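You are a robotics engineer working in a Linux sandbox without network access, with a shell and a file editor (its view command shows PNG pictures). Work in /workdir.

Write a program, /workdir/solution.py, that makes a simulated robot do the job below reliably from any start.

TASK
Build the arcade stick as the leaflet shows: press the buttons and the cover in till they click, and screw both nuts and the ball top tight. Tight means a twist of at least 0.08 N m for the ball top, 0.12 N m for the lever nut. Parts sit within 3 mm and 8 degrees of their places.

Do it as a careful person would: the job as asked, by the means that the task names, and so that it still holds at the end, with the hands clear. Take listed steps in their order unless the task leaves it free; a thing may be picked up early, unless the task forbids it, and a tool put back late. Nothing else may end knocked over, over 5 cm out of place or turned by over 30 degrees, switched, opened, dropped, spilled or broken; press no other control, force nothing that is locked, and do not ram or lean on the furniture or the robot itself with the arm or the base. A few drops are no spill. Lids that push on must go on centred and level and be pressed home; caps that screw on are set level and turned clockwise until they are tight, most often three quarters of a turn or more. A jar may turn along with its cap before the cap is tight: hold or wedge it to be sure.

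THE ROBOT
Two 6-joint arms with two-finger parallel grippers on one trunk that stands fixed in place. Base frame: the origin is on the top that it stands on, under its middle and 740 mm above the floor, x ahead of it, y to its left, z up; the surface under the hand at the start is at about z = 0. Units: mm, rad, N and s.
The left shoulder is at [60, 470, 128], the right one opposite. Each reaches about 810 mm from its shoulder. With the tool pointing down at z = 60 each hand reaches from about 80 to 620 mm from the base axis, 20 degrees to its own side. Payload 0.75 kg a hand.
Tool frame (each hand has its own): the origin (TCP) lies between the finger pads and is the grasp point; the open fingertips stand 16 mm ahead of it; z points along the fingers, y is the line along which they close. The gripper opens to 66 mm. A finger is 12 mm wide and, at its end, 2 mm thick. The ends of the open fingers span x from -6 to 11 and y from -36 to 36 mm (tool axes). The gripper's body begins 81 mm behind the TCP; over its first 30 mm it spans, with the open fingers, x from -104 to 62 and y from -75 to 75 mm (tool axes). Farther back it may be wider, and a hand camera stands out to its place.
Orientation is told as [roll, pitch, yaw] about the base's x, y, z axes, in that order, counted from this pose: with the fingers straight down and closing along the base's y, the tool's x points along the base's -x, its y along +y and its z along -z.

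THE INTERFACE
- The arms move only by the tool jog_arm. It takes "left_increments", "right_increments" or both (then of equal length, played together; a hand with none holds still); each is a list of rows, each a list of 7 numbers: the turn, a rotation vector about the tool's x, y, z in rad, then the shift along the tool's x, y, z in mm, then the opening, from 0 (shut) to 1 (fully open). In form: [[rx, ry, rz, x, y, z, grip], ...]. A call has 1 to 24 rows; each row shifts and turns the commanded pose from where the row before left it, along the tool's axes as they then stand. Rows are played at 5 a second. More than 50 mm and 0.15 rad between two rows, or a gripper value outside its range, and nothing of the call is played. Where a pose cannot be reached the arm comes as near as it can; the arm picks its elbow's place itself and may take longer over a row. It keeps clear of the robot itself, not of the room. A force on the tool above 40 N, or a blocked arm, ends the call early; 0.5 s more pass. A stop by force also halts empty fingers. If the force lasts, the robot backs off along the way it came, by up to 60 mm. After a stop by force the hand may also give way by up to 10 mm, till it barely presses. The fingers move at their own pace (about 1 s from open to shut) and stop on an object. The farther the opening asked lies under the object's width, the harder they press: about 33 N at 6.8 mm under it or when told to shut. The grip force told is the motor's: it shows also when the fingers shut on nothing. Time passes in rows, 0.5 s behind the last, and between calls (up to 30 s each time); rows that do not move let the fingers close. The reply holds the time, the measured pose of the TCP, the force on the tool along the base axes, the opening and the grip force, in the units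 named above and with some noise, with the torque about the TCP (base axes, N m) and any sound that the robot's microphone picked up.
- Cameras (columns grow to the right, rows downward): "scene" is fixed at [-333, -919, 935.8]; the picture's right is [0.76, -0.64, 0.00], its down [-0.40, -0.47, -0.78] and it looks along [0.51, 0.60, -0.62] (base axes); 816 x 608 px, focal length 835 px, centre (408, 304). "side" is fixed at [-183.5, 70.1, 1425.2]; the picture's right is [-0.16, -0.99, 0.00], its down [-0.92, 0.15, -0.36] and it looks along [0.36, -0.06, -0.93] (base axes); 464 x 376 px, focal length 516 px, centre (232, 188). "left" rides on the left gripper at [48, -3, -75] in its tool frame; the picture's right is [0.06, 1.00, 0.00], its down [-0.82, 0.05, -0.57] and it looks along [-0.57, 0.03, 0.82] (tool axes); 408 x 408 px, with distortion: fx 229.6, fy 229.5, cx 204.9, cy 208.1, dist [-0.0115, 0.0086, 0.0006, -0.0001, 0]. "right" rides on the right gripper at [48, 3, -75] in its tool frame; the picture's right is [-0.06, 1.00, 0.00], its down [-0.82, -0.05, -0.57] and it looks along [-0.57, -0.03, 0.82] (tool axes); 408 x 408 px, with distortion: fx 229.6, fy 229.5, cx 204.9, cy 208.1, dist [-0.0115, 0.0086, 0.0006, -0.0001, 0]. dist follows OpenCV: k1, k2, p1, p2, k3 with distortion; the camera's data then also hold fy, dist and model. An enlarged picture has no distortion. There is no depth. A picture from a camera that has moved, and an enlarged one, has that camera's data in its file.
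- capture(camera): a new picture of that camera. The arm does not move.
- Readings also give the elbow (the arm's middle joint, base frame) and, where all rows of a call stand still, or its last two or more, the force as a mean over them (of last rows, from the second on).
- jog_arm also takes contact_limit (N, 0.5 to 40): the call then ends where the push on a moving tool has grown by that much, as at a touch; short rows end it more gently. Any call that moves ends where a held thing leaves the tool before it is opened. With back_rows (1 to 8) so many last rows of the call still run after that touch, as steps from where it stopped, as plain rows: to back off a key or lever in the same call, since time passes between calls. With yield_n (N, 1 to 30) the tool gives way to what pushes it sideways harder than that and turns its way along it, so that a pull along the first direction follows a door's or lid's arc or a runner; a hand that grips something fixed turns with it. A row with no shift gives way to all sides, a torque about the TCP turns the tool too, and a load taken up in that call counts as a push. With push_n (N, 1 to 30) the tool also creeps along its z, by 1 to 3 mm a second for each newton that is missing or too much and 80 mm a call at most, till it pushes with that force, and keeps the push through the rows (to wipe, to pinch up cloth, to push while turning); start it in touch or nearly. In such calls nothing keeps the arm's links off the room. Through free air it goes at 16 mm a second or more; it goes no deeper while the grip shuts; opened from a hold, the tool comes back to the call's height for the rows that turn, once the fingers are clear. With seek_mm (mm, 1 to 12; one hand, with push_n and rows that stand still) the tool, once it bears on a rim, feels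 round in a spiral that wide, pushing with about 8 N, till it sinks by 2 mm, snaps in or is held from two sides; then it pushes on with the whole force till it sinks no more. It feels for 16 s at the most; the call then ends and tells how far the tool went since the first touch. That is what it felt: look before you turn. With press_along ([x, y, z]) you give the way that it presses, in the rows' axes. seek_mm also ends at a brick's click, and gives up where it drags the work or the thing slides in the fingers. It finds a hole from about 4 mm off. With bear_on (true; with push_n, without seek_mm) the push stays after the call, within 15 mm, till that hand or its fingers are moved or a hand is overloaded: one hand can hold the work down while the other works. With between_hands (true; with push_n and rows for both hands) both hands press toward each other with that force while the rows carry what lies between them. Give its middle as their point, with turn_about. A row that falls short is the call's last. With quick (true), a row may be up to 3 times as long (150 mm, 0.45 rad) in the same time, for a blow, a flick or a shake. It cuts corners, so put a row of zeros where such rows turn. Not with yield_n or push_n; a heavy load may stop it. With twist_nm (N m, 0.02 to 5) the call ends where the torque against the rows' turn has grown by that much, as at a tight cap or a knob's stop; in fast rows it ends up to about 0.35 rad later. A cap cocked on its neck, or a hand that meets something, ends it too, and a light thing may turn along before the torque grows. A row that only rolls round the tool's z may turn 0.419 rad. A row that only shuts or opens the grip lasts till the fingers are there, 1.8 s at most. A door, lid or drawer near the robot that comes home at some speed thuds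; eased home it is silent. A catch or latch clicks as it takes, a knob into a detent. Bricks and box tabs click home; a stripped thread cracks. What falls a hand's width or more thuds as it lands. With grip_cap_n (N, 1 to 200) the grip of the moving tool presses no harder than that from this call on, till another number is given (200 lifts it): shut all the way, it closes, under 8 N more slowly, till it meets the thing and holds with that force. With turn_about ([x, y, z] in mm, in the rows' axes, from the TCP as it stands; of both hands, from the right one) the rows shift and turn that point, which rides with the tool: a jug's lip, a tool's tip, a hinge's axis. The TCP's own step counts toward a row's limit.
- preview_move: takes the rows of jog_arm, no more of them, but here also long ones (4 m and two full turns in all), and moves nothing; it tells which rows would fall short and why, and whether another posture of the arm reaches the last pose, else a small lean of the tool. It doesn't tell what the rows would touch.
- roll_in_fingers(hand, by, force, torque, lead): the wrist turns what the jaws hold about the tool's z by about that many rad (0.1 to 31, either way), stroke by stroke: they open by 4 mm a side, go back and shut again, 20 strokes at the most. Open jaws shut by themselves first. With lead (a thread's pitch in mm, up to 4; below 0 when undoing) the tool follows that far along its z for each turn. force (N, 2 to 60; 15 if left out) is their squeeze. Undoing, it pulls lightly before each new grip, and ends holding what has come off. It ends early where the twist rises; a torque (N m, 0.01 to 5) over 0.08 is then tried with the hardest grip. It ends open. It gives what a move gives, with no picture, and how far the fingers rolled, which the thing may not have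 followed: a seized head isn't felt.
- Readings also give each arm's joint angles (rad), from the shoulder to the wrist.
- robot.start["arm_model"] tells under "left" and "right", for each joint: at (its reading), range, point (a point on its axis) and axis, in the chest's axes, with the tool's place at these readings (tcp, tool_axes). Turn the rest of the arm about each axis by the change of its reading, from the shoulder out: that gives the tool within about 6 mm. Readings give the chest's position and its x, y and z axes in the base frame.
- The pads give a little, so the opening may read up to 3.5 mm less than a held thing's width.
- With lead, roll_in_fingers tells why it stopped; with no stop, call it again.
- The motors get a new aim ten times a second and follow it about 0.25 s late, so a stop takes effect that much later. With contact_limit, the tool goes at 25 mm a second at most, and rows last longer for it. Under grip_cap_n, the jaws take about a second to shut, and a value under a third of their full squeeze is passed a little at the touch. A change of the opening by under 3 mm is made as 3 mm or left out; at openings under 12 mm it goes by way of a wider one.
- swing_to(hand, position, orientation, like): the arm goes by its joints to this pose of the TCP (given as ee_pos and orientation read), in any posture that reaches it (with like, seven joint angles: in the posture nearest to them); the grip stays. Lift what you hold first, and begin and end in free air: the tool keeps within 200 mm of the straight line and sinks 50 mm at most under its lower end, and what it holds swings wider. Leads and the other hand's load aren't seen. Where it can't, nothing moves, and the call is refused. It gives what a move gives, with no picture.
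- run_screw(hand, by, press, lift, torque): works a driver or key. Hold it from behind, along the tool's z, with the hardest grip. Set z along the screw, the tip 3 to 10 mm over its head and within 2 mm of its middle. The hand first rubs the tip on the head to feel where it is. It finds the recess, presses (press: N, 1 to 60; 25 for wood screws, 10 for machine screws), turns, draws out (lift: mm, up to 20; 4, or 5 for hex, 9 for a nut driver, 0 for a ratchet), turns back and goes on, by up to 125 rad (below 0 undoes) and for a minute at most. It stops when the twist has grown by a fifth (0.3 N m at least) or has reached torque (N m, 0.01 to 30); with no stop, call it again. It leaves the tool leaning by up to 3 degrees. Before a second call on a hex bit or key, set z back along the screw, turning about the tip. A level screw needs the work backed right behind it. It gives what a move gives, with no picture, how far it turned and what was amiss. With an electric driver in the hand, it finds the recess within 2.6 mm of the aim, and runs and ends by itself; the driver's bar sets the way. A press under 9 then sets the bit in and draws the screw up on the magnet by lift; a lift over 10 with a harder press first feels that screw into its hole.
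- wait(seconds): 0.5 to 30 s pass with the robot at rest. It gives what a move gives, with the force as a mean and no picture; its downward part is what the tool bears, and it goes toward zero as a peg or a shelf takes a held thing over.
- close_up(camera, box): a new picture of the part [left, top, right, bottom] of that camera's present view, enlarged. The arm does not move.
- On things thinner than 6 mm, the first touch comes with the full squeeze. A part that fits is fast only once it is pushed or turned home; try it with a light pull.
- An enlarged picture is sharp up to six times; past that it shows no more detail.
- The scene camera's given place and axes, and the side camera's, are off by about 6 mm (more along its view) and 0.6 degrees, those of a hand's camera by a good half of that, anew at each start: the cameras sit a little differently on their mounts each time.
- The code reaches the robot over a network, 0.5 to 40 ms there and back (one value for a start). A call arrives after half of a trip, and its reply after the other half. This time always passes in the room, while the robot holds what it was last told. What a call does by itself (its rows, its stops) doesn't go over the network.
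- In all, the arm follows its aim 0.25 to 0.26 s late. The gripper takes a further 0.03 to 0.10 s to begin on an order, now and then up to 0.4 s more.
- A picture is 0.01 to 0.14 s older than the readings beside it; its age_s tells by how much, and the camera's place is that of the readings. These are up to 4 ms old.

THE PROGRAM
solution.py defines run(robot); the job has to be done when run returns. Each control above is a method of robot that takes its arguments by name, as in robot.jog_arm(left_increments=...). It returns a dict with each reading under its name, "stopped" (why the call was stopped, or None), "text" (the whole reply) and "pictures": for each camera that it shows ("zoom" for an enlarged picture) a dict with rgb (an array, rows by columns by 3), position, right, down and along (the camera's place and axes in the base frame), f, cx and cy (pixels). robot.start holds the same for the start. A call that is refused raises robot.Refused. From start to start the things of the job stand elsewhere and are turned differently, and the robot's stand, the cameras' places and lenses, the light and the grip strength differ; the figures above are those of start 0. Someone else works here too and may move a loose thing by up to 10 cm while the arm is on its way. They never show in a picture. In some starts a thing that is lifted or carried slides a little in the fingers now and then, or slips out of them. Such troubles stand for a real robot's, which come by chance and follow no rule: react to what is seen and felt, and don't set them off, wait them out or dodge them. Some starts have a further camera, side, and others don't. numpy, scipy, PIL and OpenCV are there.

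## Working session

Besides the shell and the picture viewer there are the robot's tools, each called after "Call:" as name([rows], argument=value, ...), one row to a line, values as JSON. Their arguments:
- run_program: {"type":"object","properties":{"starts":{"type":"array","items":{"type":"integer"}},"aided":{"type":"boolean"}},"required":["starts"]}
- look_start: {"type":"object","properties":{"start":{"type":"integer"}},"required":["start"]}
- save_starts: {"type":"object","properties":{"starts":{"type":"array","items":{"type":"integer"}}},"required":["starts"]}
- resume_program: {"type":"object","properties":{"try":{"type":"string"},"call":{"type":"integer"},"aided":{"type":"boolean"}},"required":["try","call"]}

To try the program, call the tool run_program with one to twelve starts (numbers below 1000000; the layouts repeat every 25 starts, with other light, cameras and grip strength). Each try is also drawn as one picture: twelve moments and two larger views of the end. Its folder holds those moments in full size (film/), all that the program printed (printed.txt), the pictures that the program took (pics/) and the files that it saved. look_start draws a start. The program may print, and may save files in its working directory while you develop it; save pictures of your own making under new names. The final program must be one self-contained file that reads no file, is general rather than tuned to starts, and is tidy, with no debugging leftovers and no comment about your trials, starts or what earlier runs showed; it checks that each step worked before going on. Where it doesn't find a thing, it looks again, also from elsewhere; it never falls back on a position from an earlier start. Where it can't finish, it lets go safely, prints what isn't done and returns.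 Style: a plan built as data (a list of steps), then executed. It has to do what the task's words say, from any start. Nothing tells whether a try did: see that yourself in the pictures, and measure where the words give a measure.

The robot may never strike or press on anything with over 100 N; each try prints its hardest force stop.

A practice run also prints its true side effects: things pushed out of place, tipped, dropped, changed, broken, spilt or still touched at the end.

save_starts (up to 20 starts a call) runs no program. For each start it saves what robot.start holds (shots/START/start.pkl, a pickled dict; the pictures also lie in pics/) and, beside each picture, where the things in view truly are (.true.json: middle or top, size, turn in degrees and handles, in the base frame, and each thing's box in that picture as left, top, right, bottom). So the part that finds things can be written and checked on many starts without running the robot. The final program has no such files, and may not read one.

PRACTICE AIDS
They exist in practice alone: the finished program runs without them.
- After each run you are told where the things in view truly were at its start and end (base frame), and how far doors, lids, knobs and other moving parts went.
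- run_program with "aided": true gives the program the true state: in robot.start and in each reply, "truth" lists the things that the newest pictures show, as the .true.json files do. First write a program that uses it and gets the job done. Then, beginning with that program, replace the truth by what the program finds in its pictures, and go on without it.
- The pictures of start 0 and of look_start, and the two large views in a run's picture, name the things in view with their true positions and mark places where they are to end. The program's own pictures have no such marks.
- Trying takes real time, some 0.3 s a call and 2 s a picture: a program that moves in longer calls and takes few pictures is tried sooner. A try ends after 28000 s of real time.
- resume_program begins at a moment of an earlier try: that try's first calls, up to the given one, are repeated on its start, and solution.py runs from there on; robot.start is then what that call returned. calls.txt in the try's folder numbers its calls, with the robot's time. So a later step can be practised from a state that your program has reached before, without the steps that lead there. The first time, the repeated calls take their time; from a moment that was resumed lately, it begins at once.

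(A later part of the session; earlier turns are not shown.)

View /workdir/v/a.png

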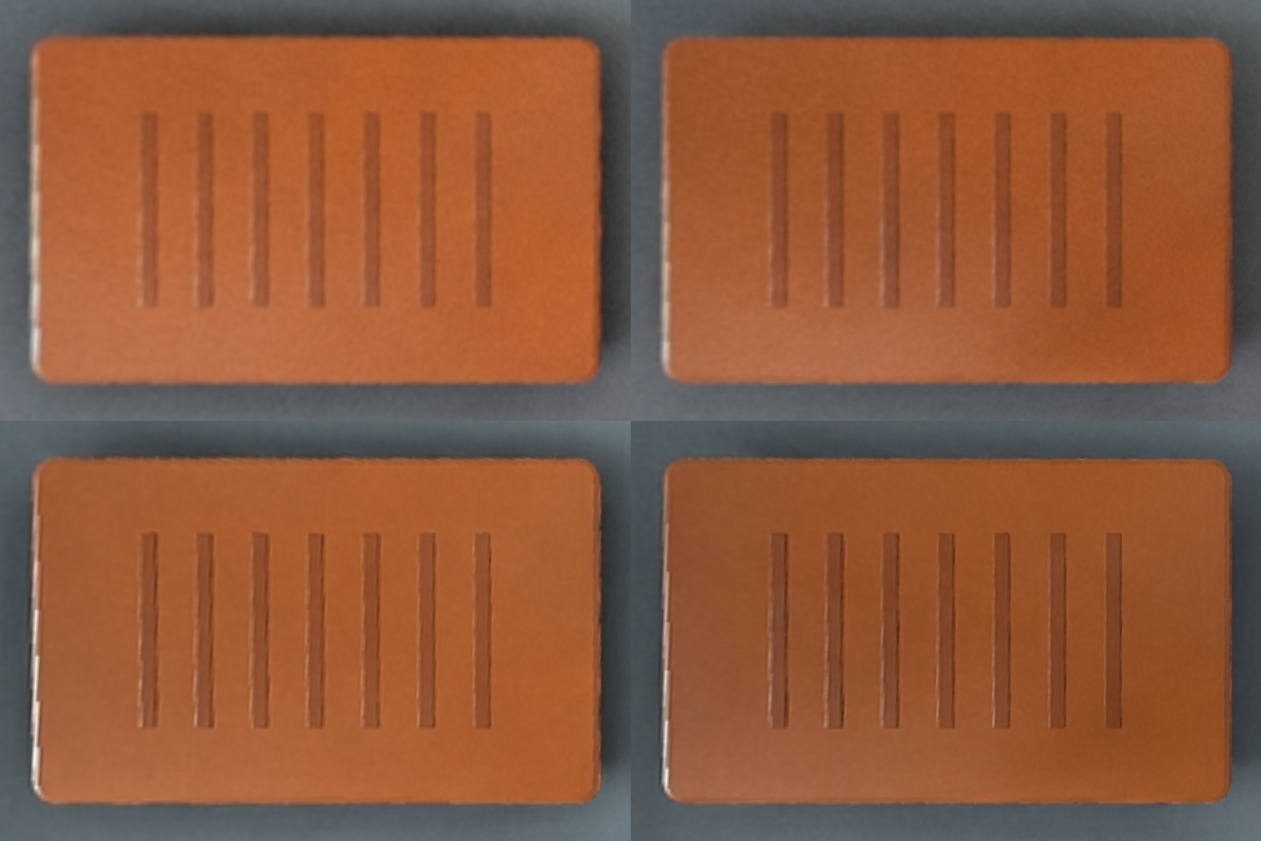

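```bash
cd /workdir; sed -n '/^# -* poses/,/^class Prism/p' src/a_geometry.py; sed -n '/^class Sphere/,$p' src/a_geometry.py; cat dev/z4.py; grep -n "search_form(" src/*.py | cut -c1-150
```

```text
# ---------------------------------------------------------------- poses

def turn(vector):
    return cv2.Rodrigues(np.array(vector, float))[0]


def turn_of(matrix):
    return Rotation.from_matrix(matrix[:3, :3]).as_rotvec()


def pose(rotation, position):
    matrix = np.eye(4)
    matrix[:3, :3], matrix[:3, 3] = rotation, position
    return matrix


def shift(x, y, z):
    return pose(np.eye(3), (x, y, z))


def level(x, y, z, yaw=0.0):
    return pose(turn(UP * yaw), (x, y, z))


def raised(matrix, height):
    return shift(0, 0, height) @ matrix


def twist(step):
    """The pose of a shift (first three numbers) and a rotation vector (last three)."""
    return pose(turn(step[3:]), step[:3])


def twist_of(matrix):
    return np.r_[matrix[:3, 3], turn_of(matrix)]


def inverse(matrix):
    return pose(matrix[:3, :3].T, -matrix[:3, :3].T @ matrix[:3, 3])


def carry(matrix, points):
    return np.asarray(points, float) @ matrix[:3, :3].T + matrix[:3, 3]


def from_axes(axes, position):
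    left, _, right = np.linalg.svd(np.array(axes, float).T)
    return pose(left @ right, position)


def tool_pose(position, yaw, pitch=0.0):
    """Fingers down; the camera looks along yaw, and a positive pitch leans the fingers that way."""
    return pose(turn(UP * yaw) @ turn((0, -pitch, 0)) @ DOWN, position)


def swung(matrix, vector, point):
    """A pose turned by a rotation vector about a point, both given in its own frame."""
    return matrix @ pose(turn(vector), point) @ shift(*np.negative(point))


def turn_between(start, end):
    """The least rotation vector that brings one direction to another."""
    axis = np.cross(start, end)
    return unit(axis) * np.arctan2(length(axis), np.dot(start, end))


def yaw_of(matrix):
    return np.arctan2(-matrix[0, 1], matrix[1, 1])


def tilt_of(matrix):
    return np.arccos(np.clip(matrix[2, 2], -1, 1))


def wrap(angle, period=2 * np.pi):
    return (angle + period / 2) % period - period / 2


def length(vectors):
    return np.linalg.norm(vectors, axis=-1)


def unit(vectors):
    return vectors / (length(vectors)[..., None] + 1e-12)


# ---------------------------------------------------------------- shapes

@dataclass
class Prism:
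class Sphere:
    radius: float
    z: float

    @property
    def high(self):
        return self.z + self.radius

    @property
    def extent(self):
        return self.radius

    def distance(self, points):
        return length(points - UP * self.z) - self.radius

    def edges(self, eye, step):
        sight = eye - UP * self.z
        ratio = self.radius / length(sight)
        across = unit(np.cross(sight, (0.1, 1.0, 0.2)))
        over = unit(np.cross(sight, across))
        t = 2 * np.pi * spread(2 * np.pi * self.radius, step)[:, None]
        ring = self.radius * np.sqrt(1 - ratio ** 2) * (np.cos(t) * across + np.sin(t) * over)
        return np.c_[UP * self.z + sight * ratio ** 2 + ring, np.cos(t) * over - np.sin(t) * across]


def cylinder(diameter, low, high, x=0.0, y=0.0, bevel=0.0):
    return Prism(diameter, diameter, low, high, diameter / 2, x, y, bevel)


def spread(size, step):
    count = int(size / step + 0.5)
    return (np.arange(count) + 0.5) / max(count, 1)


def stroke(start, end, step):
    start, end = np.array(start, float), np.array(end, float)
    t = spread(length(end - start), step)[:, None]
    return np.c_[start + t * (end - start), 0 * t + unit(end - start)]


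def distance_to(solids, points):
    return np.min([solid.distance(points) for solid in solids], axis=0)


def hidden(solids, eye, points):
    """Which points lie behind or in the solids, as seen from the eye."""
    along = np.r_[np.arange(0.0, 12, 0.75), np.arange(12.0, 70, 2)]
    rays = points[:, None] + along[:, None] * unit(eye - points)[:, None]
    return distance_to(solids, rays).min(1) < -0.15
exec(open('/workdir/dev/off.py').read()); exec(open('/workdir/dev/dbg.py').read())
ims=[]
for f in sys.argv[1:]:
    views,kind,near,room=undump(f); v=heavy(views[0]); w=room.tones[kind]
    a=resemblance(v.tones,w); im=v.rgb[:,:,::-1].copy()
    S=room.strays(v,kind); print(f,kind.name,w,S)
    for k,p in enumerate(S):
        cv2.circle(im,tuple(int(x) for x in v.pixels(carry(inverse(v.pose),p))),14,(255,0,255) if k else (255,255,0),1)
    ims+=[cv2.resize(im,(408,408)),cv2.resize(np.uint8(255*a)[:,:,None].repeat(3,2),(408,408))]
mont(ims,'/workdir/v/a.png',4)
src/c_parts.py:207:def search_form(view, form, prior, sigma, span, covers=(), start=None):
src/g_skills.py:214:        fit = search_form(view, form, prior, loose_sigma(form, lean), span, covers)
src/g_skills.py:274:        fit = search_form(view, form, prior, loose_sigma(form, 0.1 * DEG), 5)
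src/g_skills.py:277:            tipped = max((search_form(view, form, start, loose_sigma(form, 4 * DEG), 5) for start in starts), key=lambda fit: fit.
src/h_fit.py:190:        fit = max((search_form(view, form, into @ raised(placed, height), loose_sigma(form, 0.2 * DEG), 2, covers)
```

```bash
cd /workdir; wc -l src/*.py
```

```text
   222 src/a_geometry.py
   210 src/b_vision.py
   417 src/c_parts.py
   480 src/d_hand.py
   193 src/e_room.py
   149 src/f_bench.py
   431 src/g_skills.py
   250 src/h_fit.py
    97 src/i_job.py
  2449 total
```

```bash
cd /workdir; cat src/a_geometry.py src/b_vision.py
```

```text
"""Builds the arcade stick of the leaflet with two arms and their hand cameras.

Each arm first calibrates itself against the case.  Every part is then found, picked, measured
in the fingers, brought to its place on the case as the camera sees it, seated and checked.
Units are mm, rad, N and s; a pose is a 4 x 4 matrix.
"""
import re
from contextlib import suppress
from copy import copy
from dataclasses import dataclass
from functools import cached_property, lru_cache
from itertools import combinations, islice, product

import cv2
import numpy as np
from scipy.optimize import least_squares
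from scipy.spatial.transform import Rotation

DEG = np.pi / 180
DOWN = np.diag([-1.0, 1.0, -1.0])
UP = np.array([0.0, 0.0, 1.0])


class Trouble(Exception):
    """A step did not work out."""


class CaseLost(Trouble):
    """The case does not show where it is expected."""


class Defeat(Exception):
    """A step cannot be done."""


# ---------------------------------------------------------------- poses

def turn(vector):
    return cv2.Rodrigues(np.array(vector, float))[0]


def turn_of(matrix):
    return Rotation.from_matrix(matrix[:3, :3]).as_rotvec()


def pose(rotation, position):
    matrix = np.eye(4)
    matrix[:3, :3], matrix[:3, 3] = rotation, position
    return matrix


def shift(x, y, z):
    return pose(np.eye(3), (x, y, z))


def level(x, y, z, yaw=0.0):
    return pose(turn(UP * yaw), (x, y, z))


def raised(matrix, height):
    return shift(0, 0, height) @ matrix


def twist(step):
    """The pose of a shift (first three numbers) and a rotation vector (last three)."""
    return pose(turn(step[3:]), step[:3])


def twist_of(matrix):
    return np.r_[matrix[:3, 3], turn_of(matrix)]


def inverse(matrix):
    return pose(matrix[:3, :3].T, -matrix[:3, :3].T @ matrix[:3, 3])


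def carry(matrix, points):
    return np.asarray(points, float) @ matrix[:3, :3].T + matrix[:3, 3]


def from_axes(axes, position):
    left, _, right = np.linalg.svd(np.array(axes, float).T)
    return pose(left @ right, position)


def tool_pose(position, yaw, pitch=0.0):
    """Fingers down; the camera looks along yaw, and a positive pitch leans the fingers that way."""
    return pose(turn(UP * yaw) @ turn((0, -pitch, 0)) @ DOWN, position)


def swung(matrix, vector, point):
    """A pose turned by a rotation vector about a point, both given in its own frame."""
    return matrix @ pose(turn(vector), point) @ shift(*np.negative(point))


def turn_between(start, end):
    """The least rotation vector that brings one direction to another."""
    axis = np.cross(start, end)
    return unit(axis) * np.arctan2(length(axis), np.dot(start, end))


def yaw_of(matrix):
    return np.arctan2(-matrix[0, 1], matrix[1, 1])


def tilt_of(matrix):
    return np.arccos(np.clip(matrix[2, 2], -1, 1))


def wrap(angle, period=2 * np.pi):
    return (angle + period / 2) % period - period / 2


def length(vectors):
    return np.linalg.norm(vectors, axis=-1)


def unit(vectors):
    return vectors / (length(vectors)[..., None] + 1e-12)


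# ---------------------------------------------------------------- shapes

@dataclass
class Prism:
    """An upright box with rounded corners; a cylinder where the rounding takes the whole width."""
    wide: float
    deep: float
    low: float
    high: float
    rounding: float = 0.0
    x: float = 0.0
    y: float = 0.0
    bevel: float = 0.0      # of the upper edge

    @property
    def extent(self):
        return np.hypot(abs(self.x) + self.wide / 2, abs(self.y) + self.deep / 2)

    def distance(self, points):
        dx = np.abs(points[..., 0] - self.x) - self.wide / 2 + self.rounding
        dy = np.abs(points[..., 1] - self.y) - self.deep / 2 + self.rounding
        side = np.hypot(np.maximum(dx, 0), np.maximum(dy, 0)) + np.minimum(np.maximum(dx, dy), 0) - self.rounding
        cap = np.maximum(self.low - points[..., 2], points[..., 2] - self.high)
        apart = np.hypot(np.maximum(side, 0), np.maximum(cap, 0)) + np.minimum(np.maximum(side, cap), 0)
        return np.maximum(apart, (side + points[..., 2] - self.high + self.bevel) / np.sqrt(2)) if self.bevel else apart

    def rim(self, z, step, inset=0.0):
        """Rows of point and tangent round the prism at a height, counterclockwise."""
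        a, b, r = self.wide / 2 - self.rounding, self.deep / 2 - self.rounding, self.rounding - inset
        rows = []
        for k, (x, y) in enumerate(((a, b), (-a, b), (-a, -b), (a, -b))):
            t = (k + spread(r * np.pi / 2, step)) * np.pi / 2
            rows.append(np.c_[x + r * np.cos(t), y + r * np.sin(t), 0 * t, -np.sin(t), np.cos(t), 0 * t])
            out = np.array([-np.sin(k * np.pi / 2), np.cos(k * np.pi / 2), 0]) * r
            end = (-x, y, 0) if k % 2 == 0 else (x, -y, 0)
            rows.append(stroke(out + (x, y, 0), out + end, step))
        return np.vstack(rows) + (self.x, self.y, z, 0, 0, 0)

    def edges(self, eye, step):
        rows = [self.rim(self.high, step, self.bevel)]
        if self.bevel:
            rows.append(self.rim(self.high - self.bevel, step))
        if self.high > self.low:
            rows.append(self.rim(self.low, step))
            fine = self.rim(0.0, 0.25)
            facing = np.cross(fine[:, 3:], UP) @ eye > (np.cross(fine[:, 3:], UP) * fine[:, :3]).sum(1)
            for x, y in fine[facing != np.roll(facing, 1), :2]:
                rows.append(stroke((x, y, self.low), (x, y, self.high - self.bevel), step))
        return np.vstack(rows)


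@dataclass
class Sphere:
    radius: float
    z: float

    @property
    def high(self):
        return self.z + self.radius

    @property
    def extent(self):
        return self.radius

    def distance(self, points):
        return length(points - UP * self.z) - self.radius

    def edges(self, eye, step):
        sight = eye - UP * self.z
        ratio = self.radius / length(sight)
        across = unit(np.cross(sight, (0.1, 1.0, 0.2)))
        over = unit(np.cross(sight, across))
        t = 2 * np.pi * spread(2 * np.pi * self.radius, step)[:, None]
        ring = self.radius * np.sqrt(1 - ratio ** 2) * (np.cos(t) * across + np.sin(t) * over)
        return np.c_[UP * self.z + sight * ratio ** 2 + ring, np.cos(t) * over - np.sin(t) * across]


def cylinder(diameter, low, high, x=0.0, y=0.0, bevel=0.0):
    return Prism(diameter, diameter, low, high, diameter / 2, x, y, bevel)


def spread(size, step):
    count = int(size / step + 0.5)
    return (np.arange(count) + 0.5) / max(count, 1)


def stroke(start, end, step):
    start, end = np.array(start, float), np.array(end, float)
    t = spread(length(end - start), step)[:, None]
    return np.c_[start + t * (end - start), 0 * t + unit(end - start)]


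def distance_to(solids, points):
    return np.min([solid.distance(points) for solid in solids], axis=0)


def hidden(solids, eye, points):
    """Which points lie behind or in the solids, as seen from the eye."""
    along = np.r_[np.arange(0.0, 12, 0.75), np.arange(12.0, 70, 2)]
    rays = points[:, None] + along[:, None] * unit(eye - points)[:, None]
    return distance_to(solids, rays).min(1) < -0.15


# ---------------------------------------------------------------- pictures

TONES = np.float32([[1 / 3, 2, -1], [1 / 3, 0, 2], [1 / 3, -2, -1]])    # lightness, warmth and greenness


class View:
    """A picture, its lens, and the pose of its camera."""

    def __init__(self, picture):
        self.rgb = picture["rgb"]
        self.focal = np.array([picture["f"], picture.get("fy", picture["f"])])
        self.centre = np.array([picture["cx"], picture["cy"]]) - 0.5
        self.dist = np.array(picture.get("dist", np.zeros(5)), float)
        self.told = from_axes([picture["right"], picture["down"], picture["along"]], picture["position"])
        self.pose = self.told
        self.joints = None
        self.free = np.ones(self.rgb.shape[:2], np.float32)
        self.smooth = cv2.GaussianBlur(self.rgb.astype(np.float32), (0, 0), 0.6) + 20
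        self.tones = np.log(self.smooth) @ TONES
        self.glare = cv2.erode(np.float32(self.smooth.min(2) > 262), np.ones((3, 3)))

    def pixels(self, points):
        """Where points given in the camera's frame show."""
        flat = points[..., :2] / np.maximum(points[..., 2:], 1)
        x, y = flat[..., :1], flat[..., 1:]
        r2 = np.minimum(x * x + y * y, 3)
        k1, k2, p1, p2, k3 = self.dist
        skew = np.concatenate([2 * p1 * x * y + p2 * (r2 + 2 * x * x), p1 * (r2 + 2 * y * y) + 2 * p2 * x * y], -1)
        return (flat * (1 + r2 * (k1 + r2 * (k2 + r2 * k3))) + skew) * self.focal + self.centre

    def sample(self, image, pixels, border=cv2.BORDER_REPLICATE):
        grid = np.atleast_3d(pixels.astype(np.float32)).reshape(len(pixels), -1, 2)
        values = cv2.remap(image, grid, None, cv2.INTER_LINEAR, borderMode=border)
        return values.reshape(pixels.shape[:-1] + image.shape[2:])

    def shows(self, points):
        """Which points of the camera's frame are in the picture and not behind the fingers."""
        return (points[..., 2] > 20) & (self.sample(self.free, self.pixels(points), cv2.BORDER_CONSTANT) > 0.99)

    def tells(self, points):
        """Which points show, and not in the midst of a glare."""
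        return self.shows(points) & (self.sample(self.glare, self.pixels(points)) < 0.5)

    def cover(self, polygon, margin):
        corners = np.round(np.clip(self.pixels(polygon), -4000, 4000)).astype(np.int32)
        cv2.fillPoly(self.free, [corners], 0)
        cv2.polylines(self.free, [corners], True, 0, max(1, int(2 * margin)))


@dataclass
class Fit:
    """A model's pose in the camera's frame, with how well its edges were found."""
    seen: np.ndarray
    weight: np.ndarray
    matched: int
    tried: int

    @property
    def share(self):
        return self.matched / max(self.tried, 1)

    def certainty(self, shift_floor, turn_floor, scale):
        """The matrix that measures a small change of the pose in spreads, none less than the floors."""
        floor = np.diag(np.repeat([shift_floor, turn_floor], 3) ** 2)
        doubt = np.linalg.inv(self.weight + np.diag([1e-3] * 3 + [10] * 3)) * scale ** 2 + floor
        return np.linalg.cholesky(np.linalg.inv(doubt)).T


def edge_pixels(view, rows, seen):
    """Where rows of point and tangent show, with the normals of their edges in the picture."""
    pixels = view.pixels(carry(seen, rows[:, :3]))
    along = unit(view.pixels(carry(seen, rows[:, :3] + 0.1 * rows[:, 3:6])) - pixels)
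    return pixels, along[:, ::-1] * (-1, 1)


def find_edges(view, pixels, normals, contrast, reach):
    """The likeliest edge along each normal: its offset and how far it is to be trusted."""
    offsets = np.arange(-int(4 * reach) - 3, int(4 * reach) + 4) * 0.5
    colours = view.sample(view.smooth, pixels[:, None] + offsets[:, None] * normals[:, None])
    tones = colours / colours.mean(1, keepdims=True) @ TONES
    change, offsets = tones[:, 2:] - tones[:, :-2], offsets[1:-1]
    strength = np.where(contrast.any(1)[:, None], np.maximum((change * contrast[:, None]).sum(2), 0), length(change))
    peak = (strength[:, 1:-1] >= strength[:, :-2]) & (strength[:, 1:-1] > strength[:, 2:])
    score = (np.minimum(strength, 0.25 + 0.1 * strength) * np.exp(-0.5 * (offsets / reach) ** 2))[:, 1:-1] * peak
    row, best = np.arange(len(pixels)), score.argmax(1)
    before, top, after = (strength[row, best + k] for k in range(3))
    fine = 0.25 * np.clip((before - after) / (before - 2 * top + after - 1e-9), -1, 1)
    return offsets[best + 1] + fine, peak[row, best] * np.clip((top - 0.02) / 0.1, 0, 1)


def fit_edges(view, edges, prior, sigma, reaches, start=None):
    """Moves a model onto the picture's edges.

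    edges(seen) gives rows of point, tangent and expected contrast in the model's frame; prior is the
    expected pose in the camera's frame, sigma its spread, and reaches are the search widths in pixels.
    """
    seen = prior if start is None else start
    stiffness = np.diag(1 / np.array(sigma, float) ** 2)
    rows = None
    for stage, reach in enumerate(reaches):
        if stage % 2 == 0:
            rows = edges(seen)
        if len(rows) < 6:
            return Fit(seen, np.zeros((6, 6)), 0, len(rows))
        points = rows[:, :3]
        pixels, normals = edge_pixels(view, rows, seen)
        offsets, trust = find_edges(view, pixels, normals, rows[:, 6:], reach)
        goals = pixels + offsets[:, None] * normals
        for _ in range(3):
            spots = carry(seen, points)
            miss = ((view.pixels(spots) - goals) * normals).sum(1)
            pull = normals * view.focal / spots[:, 2:]
            pull = np.c_[pull, -(pull * spots[:, :2]).sum(1) / spots[:, 2]] @ seen[:3, :3]
            slope = np.c_[pull, np.cross(points, pull)]
            share = trust / (1 + (3 * miss / reach) ** 2) ** 2 / max(1, reach / 2) ** 2
            weight = slope.T @ (slope * share[:, None])
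            gradient = slope.T @ (share * miss) + stiffness @ twist_of(inverse(prior) @ seen)
            seen = seen @ twist(-np.linalg.solve(weight + stiffness, gradient))
    return Fit(seen, weight, int(((trust > 0.15) & (np.abs(miss) < reaches[-1] / 2)).sum()), len(rows))


def with_contrast(rows, contrast=(0.0, 0.0, 0.0)):
    return np.c_[rows, np.tile(contrast, (len(rows), 1))]


def flatten(view, seen, xs, ys):
    """The picture laid onto the plane z = 0 of a frame: its pixels, and where it is seen."""
    x, y = np.meshgrid(xs, ys)
    points = carry(seen, np.dstack([x, y, 0 * x]))
    return view.pixels(points), (view.shows(points) & (length(points) < 620)).astype(np.float32)


# ---------------------------------------------------------------- the case

CASE_HEIGHT = 50.0
LARGE_HOLES = [(-6, -17), (-6, -58), (35, -5), (35, -46), (76, -5), (76, -46), (117, -12), (117, -53)]
SMALL_HOLES = [(35, 62), (76, 62), (117, 62)]
BOARD_POCKET = Prism(76, 44, 0, 0, 0.01, -82, 62)
LEVER_POCKET = Prism(58, 58, 0, 0, 0.01, -92, -26)
STUDS = [(-92, 14), (-92, -66)]
CASE_BODY = Prism(300, 190, -CASE_HEIGHT, 0, 12)
CASE_SOLIDS = [CASE_BODY] + [cylinder(6.1, 0, 7.4, *stud, bevel=1.05) for stud in STUDS]
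OPENINGS = ([cylinder(30.4, 0, 0, *hole) for hole in LARGE_HOLES]
            + [cylinder(24.4, 0, 0, *hole) for hole in SMALL_HOLES] + [BOARD_POCKET, LEVER_POCKET])
STRIPE = [(150, 43.7), (-24.5, 43.7), (-42.8, 19), (-42.8, -58), (-60.5, -74), (-150, -74),
          (-150, -83), (-59.5, -83), (-40.5, -65), (-40.5, 18), (-23.5, 34.8), (150, 34.8)]
LIGHTER, DARKER, LESS_ORANGE = (1.0, 0.0, 0.0), (-1.0, 0.0, 0.0), (-0.4, -0.9, 0.0)
STRIPE_EDGES = [((148, 43.7), (-22, 43.7), DARKER), ((-22, 34.6), (148, 34.6), LESS_ORANGE),
                ((-61, -74), (-148, -74), DARKER), ((-148, -83.1), (-61, -83.1), LESS_ORANGE),
                ((-40.5, -56), (-40.5, 17), DARKER), ((-42.8, 17), (-42.8, -56), DARKER)]
CASE_EDGES = np.vstack([with_contrast(shape.rim(0, 2.5)) for shape in OPENINGS + [CASE_BODY]]
                       + [with_contrast(stroke((*a, 0), (*b, 0), 2.5), tone) for a, b, tone in STRIPE_EDGES])


def band_pass(image, known):
    def mean(width):
        return cv2.GaussianBlur(image * known, (0, 0), width) / (cv2.GaussianBlur(known, (0, 0), width) + 1e-3)
    return (mean(1) - mean(6)) * known


def case_pattern():
    """How warm the colours of the case's top are, in cells of 2 mm."""
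    x, y = np.meshgrid(np.arange(-149.5, 150), np.arange(-94.5, 95))
    warmth = (distance_to(OPENINGS, np.dstack([x, y, 0 * x])) <= 0).astype(np.float32)
    cv2.fillPoly(warmth, [np.round(np.array(STRIPE) + (149.5, 94.5)).astype(np.int32)], 3)
    warmth = cv2.resize(warmth, None, fx=0.5, fy=0.5, interpolation=cv2.INTER_AREA)
    return band_pass(warmth, np.ones_like(warmth))


def search_case(view, seen, reach, yaws):
    """Rough poses of the case near an expected one, the best match first."""
    pattern = case_pattern()
    found = []
    for yaw in yaws:
        for scale in (-0.06, 0.0, 0.06):
            trial = seen @ level(0, 0, scale * inverse(seen)[2, 3], yaw)
            pixels, known = flatten(view, trial, np.arange(-149.0 - reach, 150 + reach, 2),
                                    np.arange(-94.0 - reach, 95 + reach, 2))
            warmth = np.clip(band_pass(view.sample(view.tones, pixels)[..., 1], known), -0.5, 0.5)
            energy = ((cv2.matchTemplate(warmth ** 2, np.ones_like(pattern), cv2.TM_CCORR) + 5)
                      * (cv2.matchTemplate(known, pattern ** 2, cv2.TM_CCORR) + 50))
            _, score, _, (i, j) = cv2.minMaxLoc(cv2.matchTemplate(warmth, pattern, cv2.TM_CCORR) / np.sqrt(energy))
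            found.append((score, trial @ shift(2 * i - reach, 2 * j - reach, 0)))
    return [trial for _, trial in sorted(found, key=lambda entry: -entry[0])]


def unhidden(rows, eye, covers):
    """The rows whose points no cover hides; covers are pairs of a pose and solids."""
    for place, solids in covers:
        into = inverse(place)
        points = carry(into, rows[:, :3])
        near = np.flatnonzero(distance_to(solids, points) < 70)
        rows = np.delete(rows, near[hidden(solids, carry(into, eye), points[near])], 0)
    return rows


def fit_case(view, prior, sigma, reaches, fitted, covers=()):
    """Fits the case with the parts on it; covers are what else hides it, in its frame."""
    eye = inverse(prior)[:3, 3]
    rows = [CASE_EDGES] + [with_contrast(stud.edges(eye, 1.5)) for stud in CASE_SOLIDS[1:]]
    for thing in fitted:
        own = thing.kind.form.edges(carry(inverse(thing.pose), eye), 4)
        own = np.c_[carry(thing.pose, own[:, :3]), own[:, 3:] @ thing.pose[:3, :3].T]
        rows.append(with_contrast(own[own[:, 2] > 0.5]))
    rows = np.vstack(rows)
    covers = [(np.eye(4), CASE_SOLIDS[1:]), *covers] + [(thing.pose, thing.kind.form.solids) for thing in fitted]
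    rows = unhidden(rows[view.shows(carry(prior, rows[:, :3]))], eye, covers)
    return fit_edges(view, lambda seen: rows[view.shows(carry(seen, rows[:, :3]))], prior, sigma, reaches)
```

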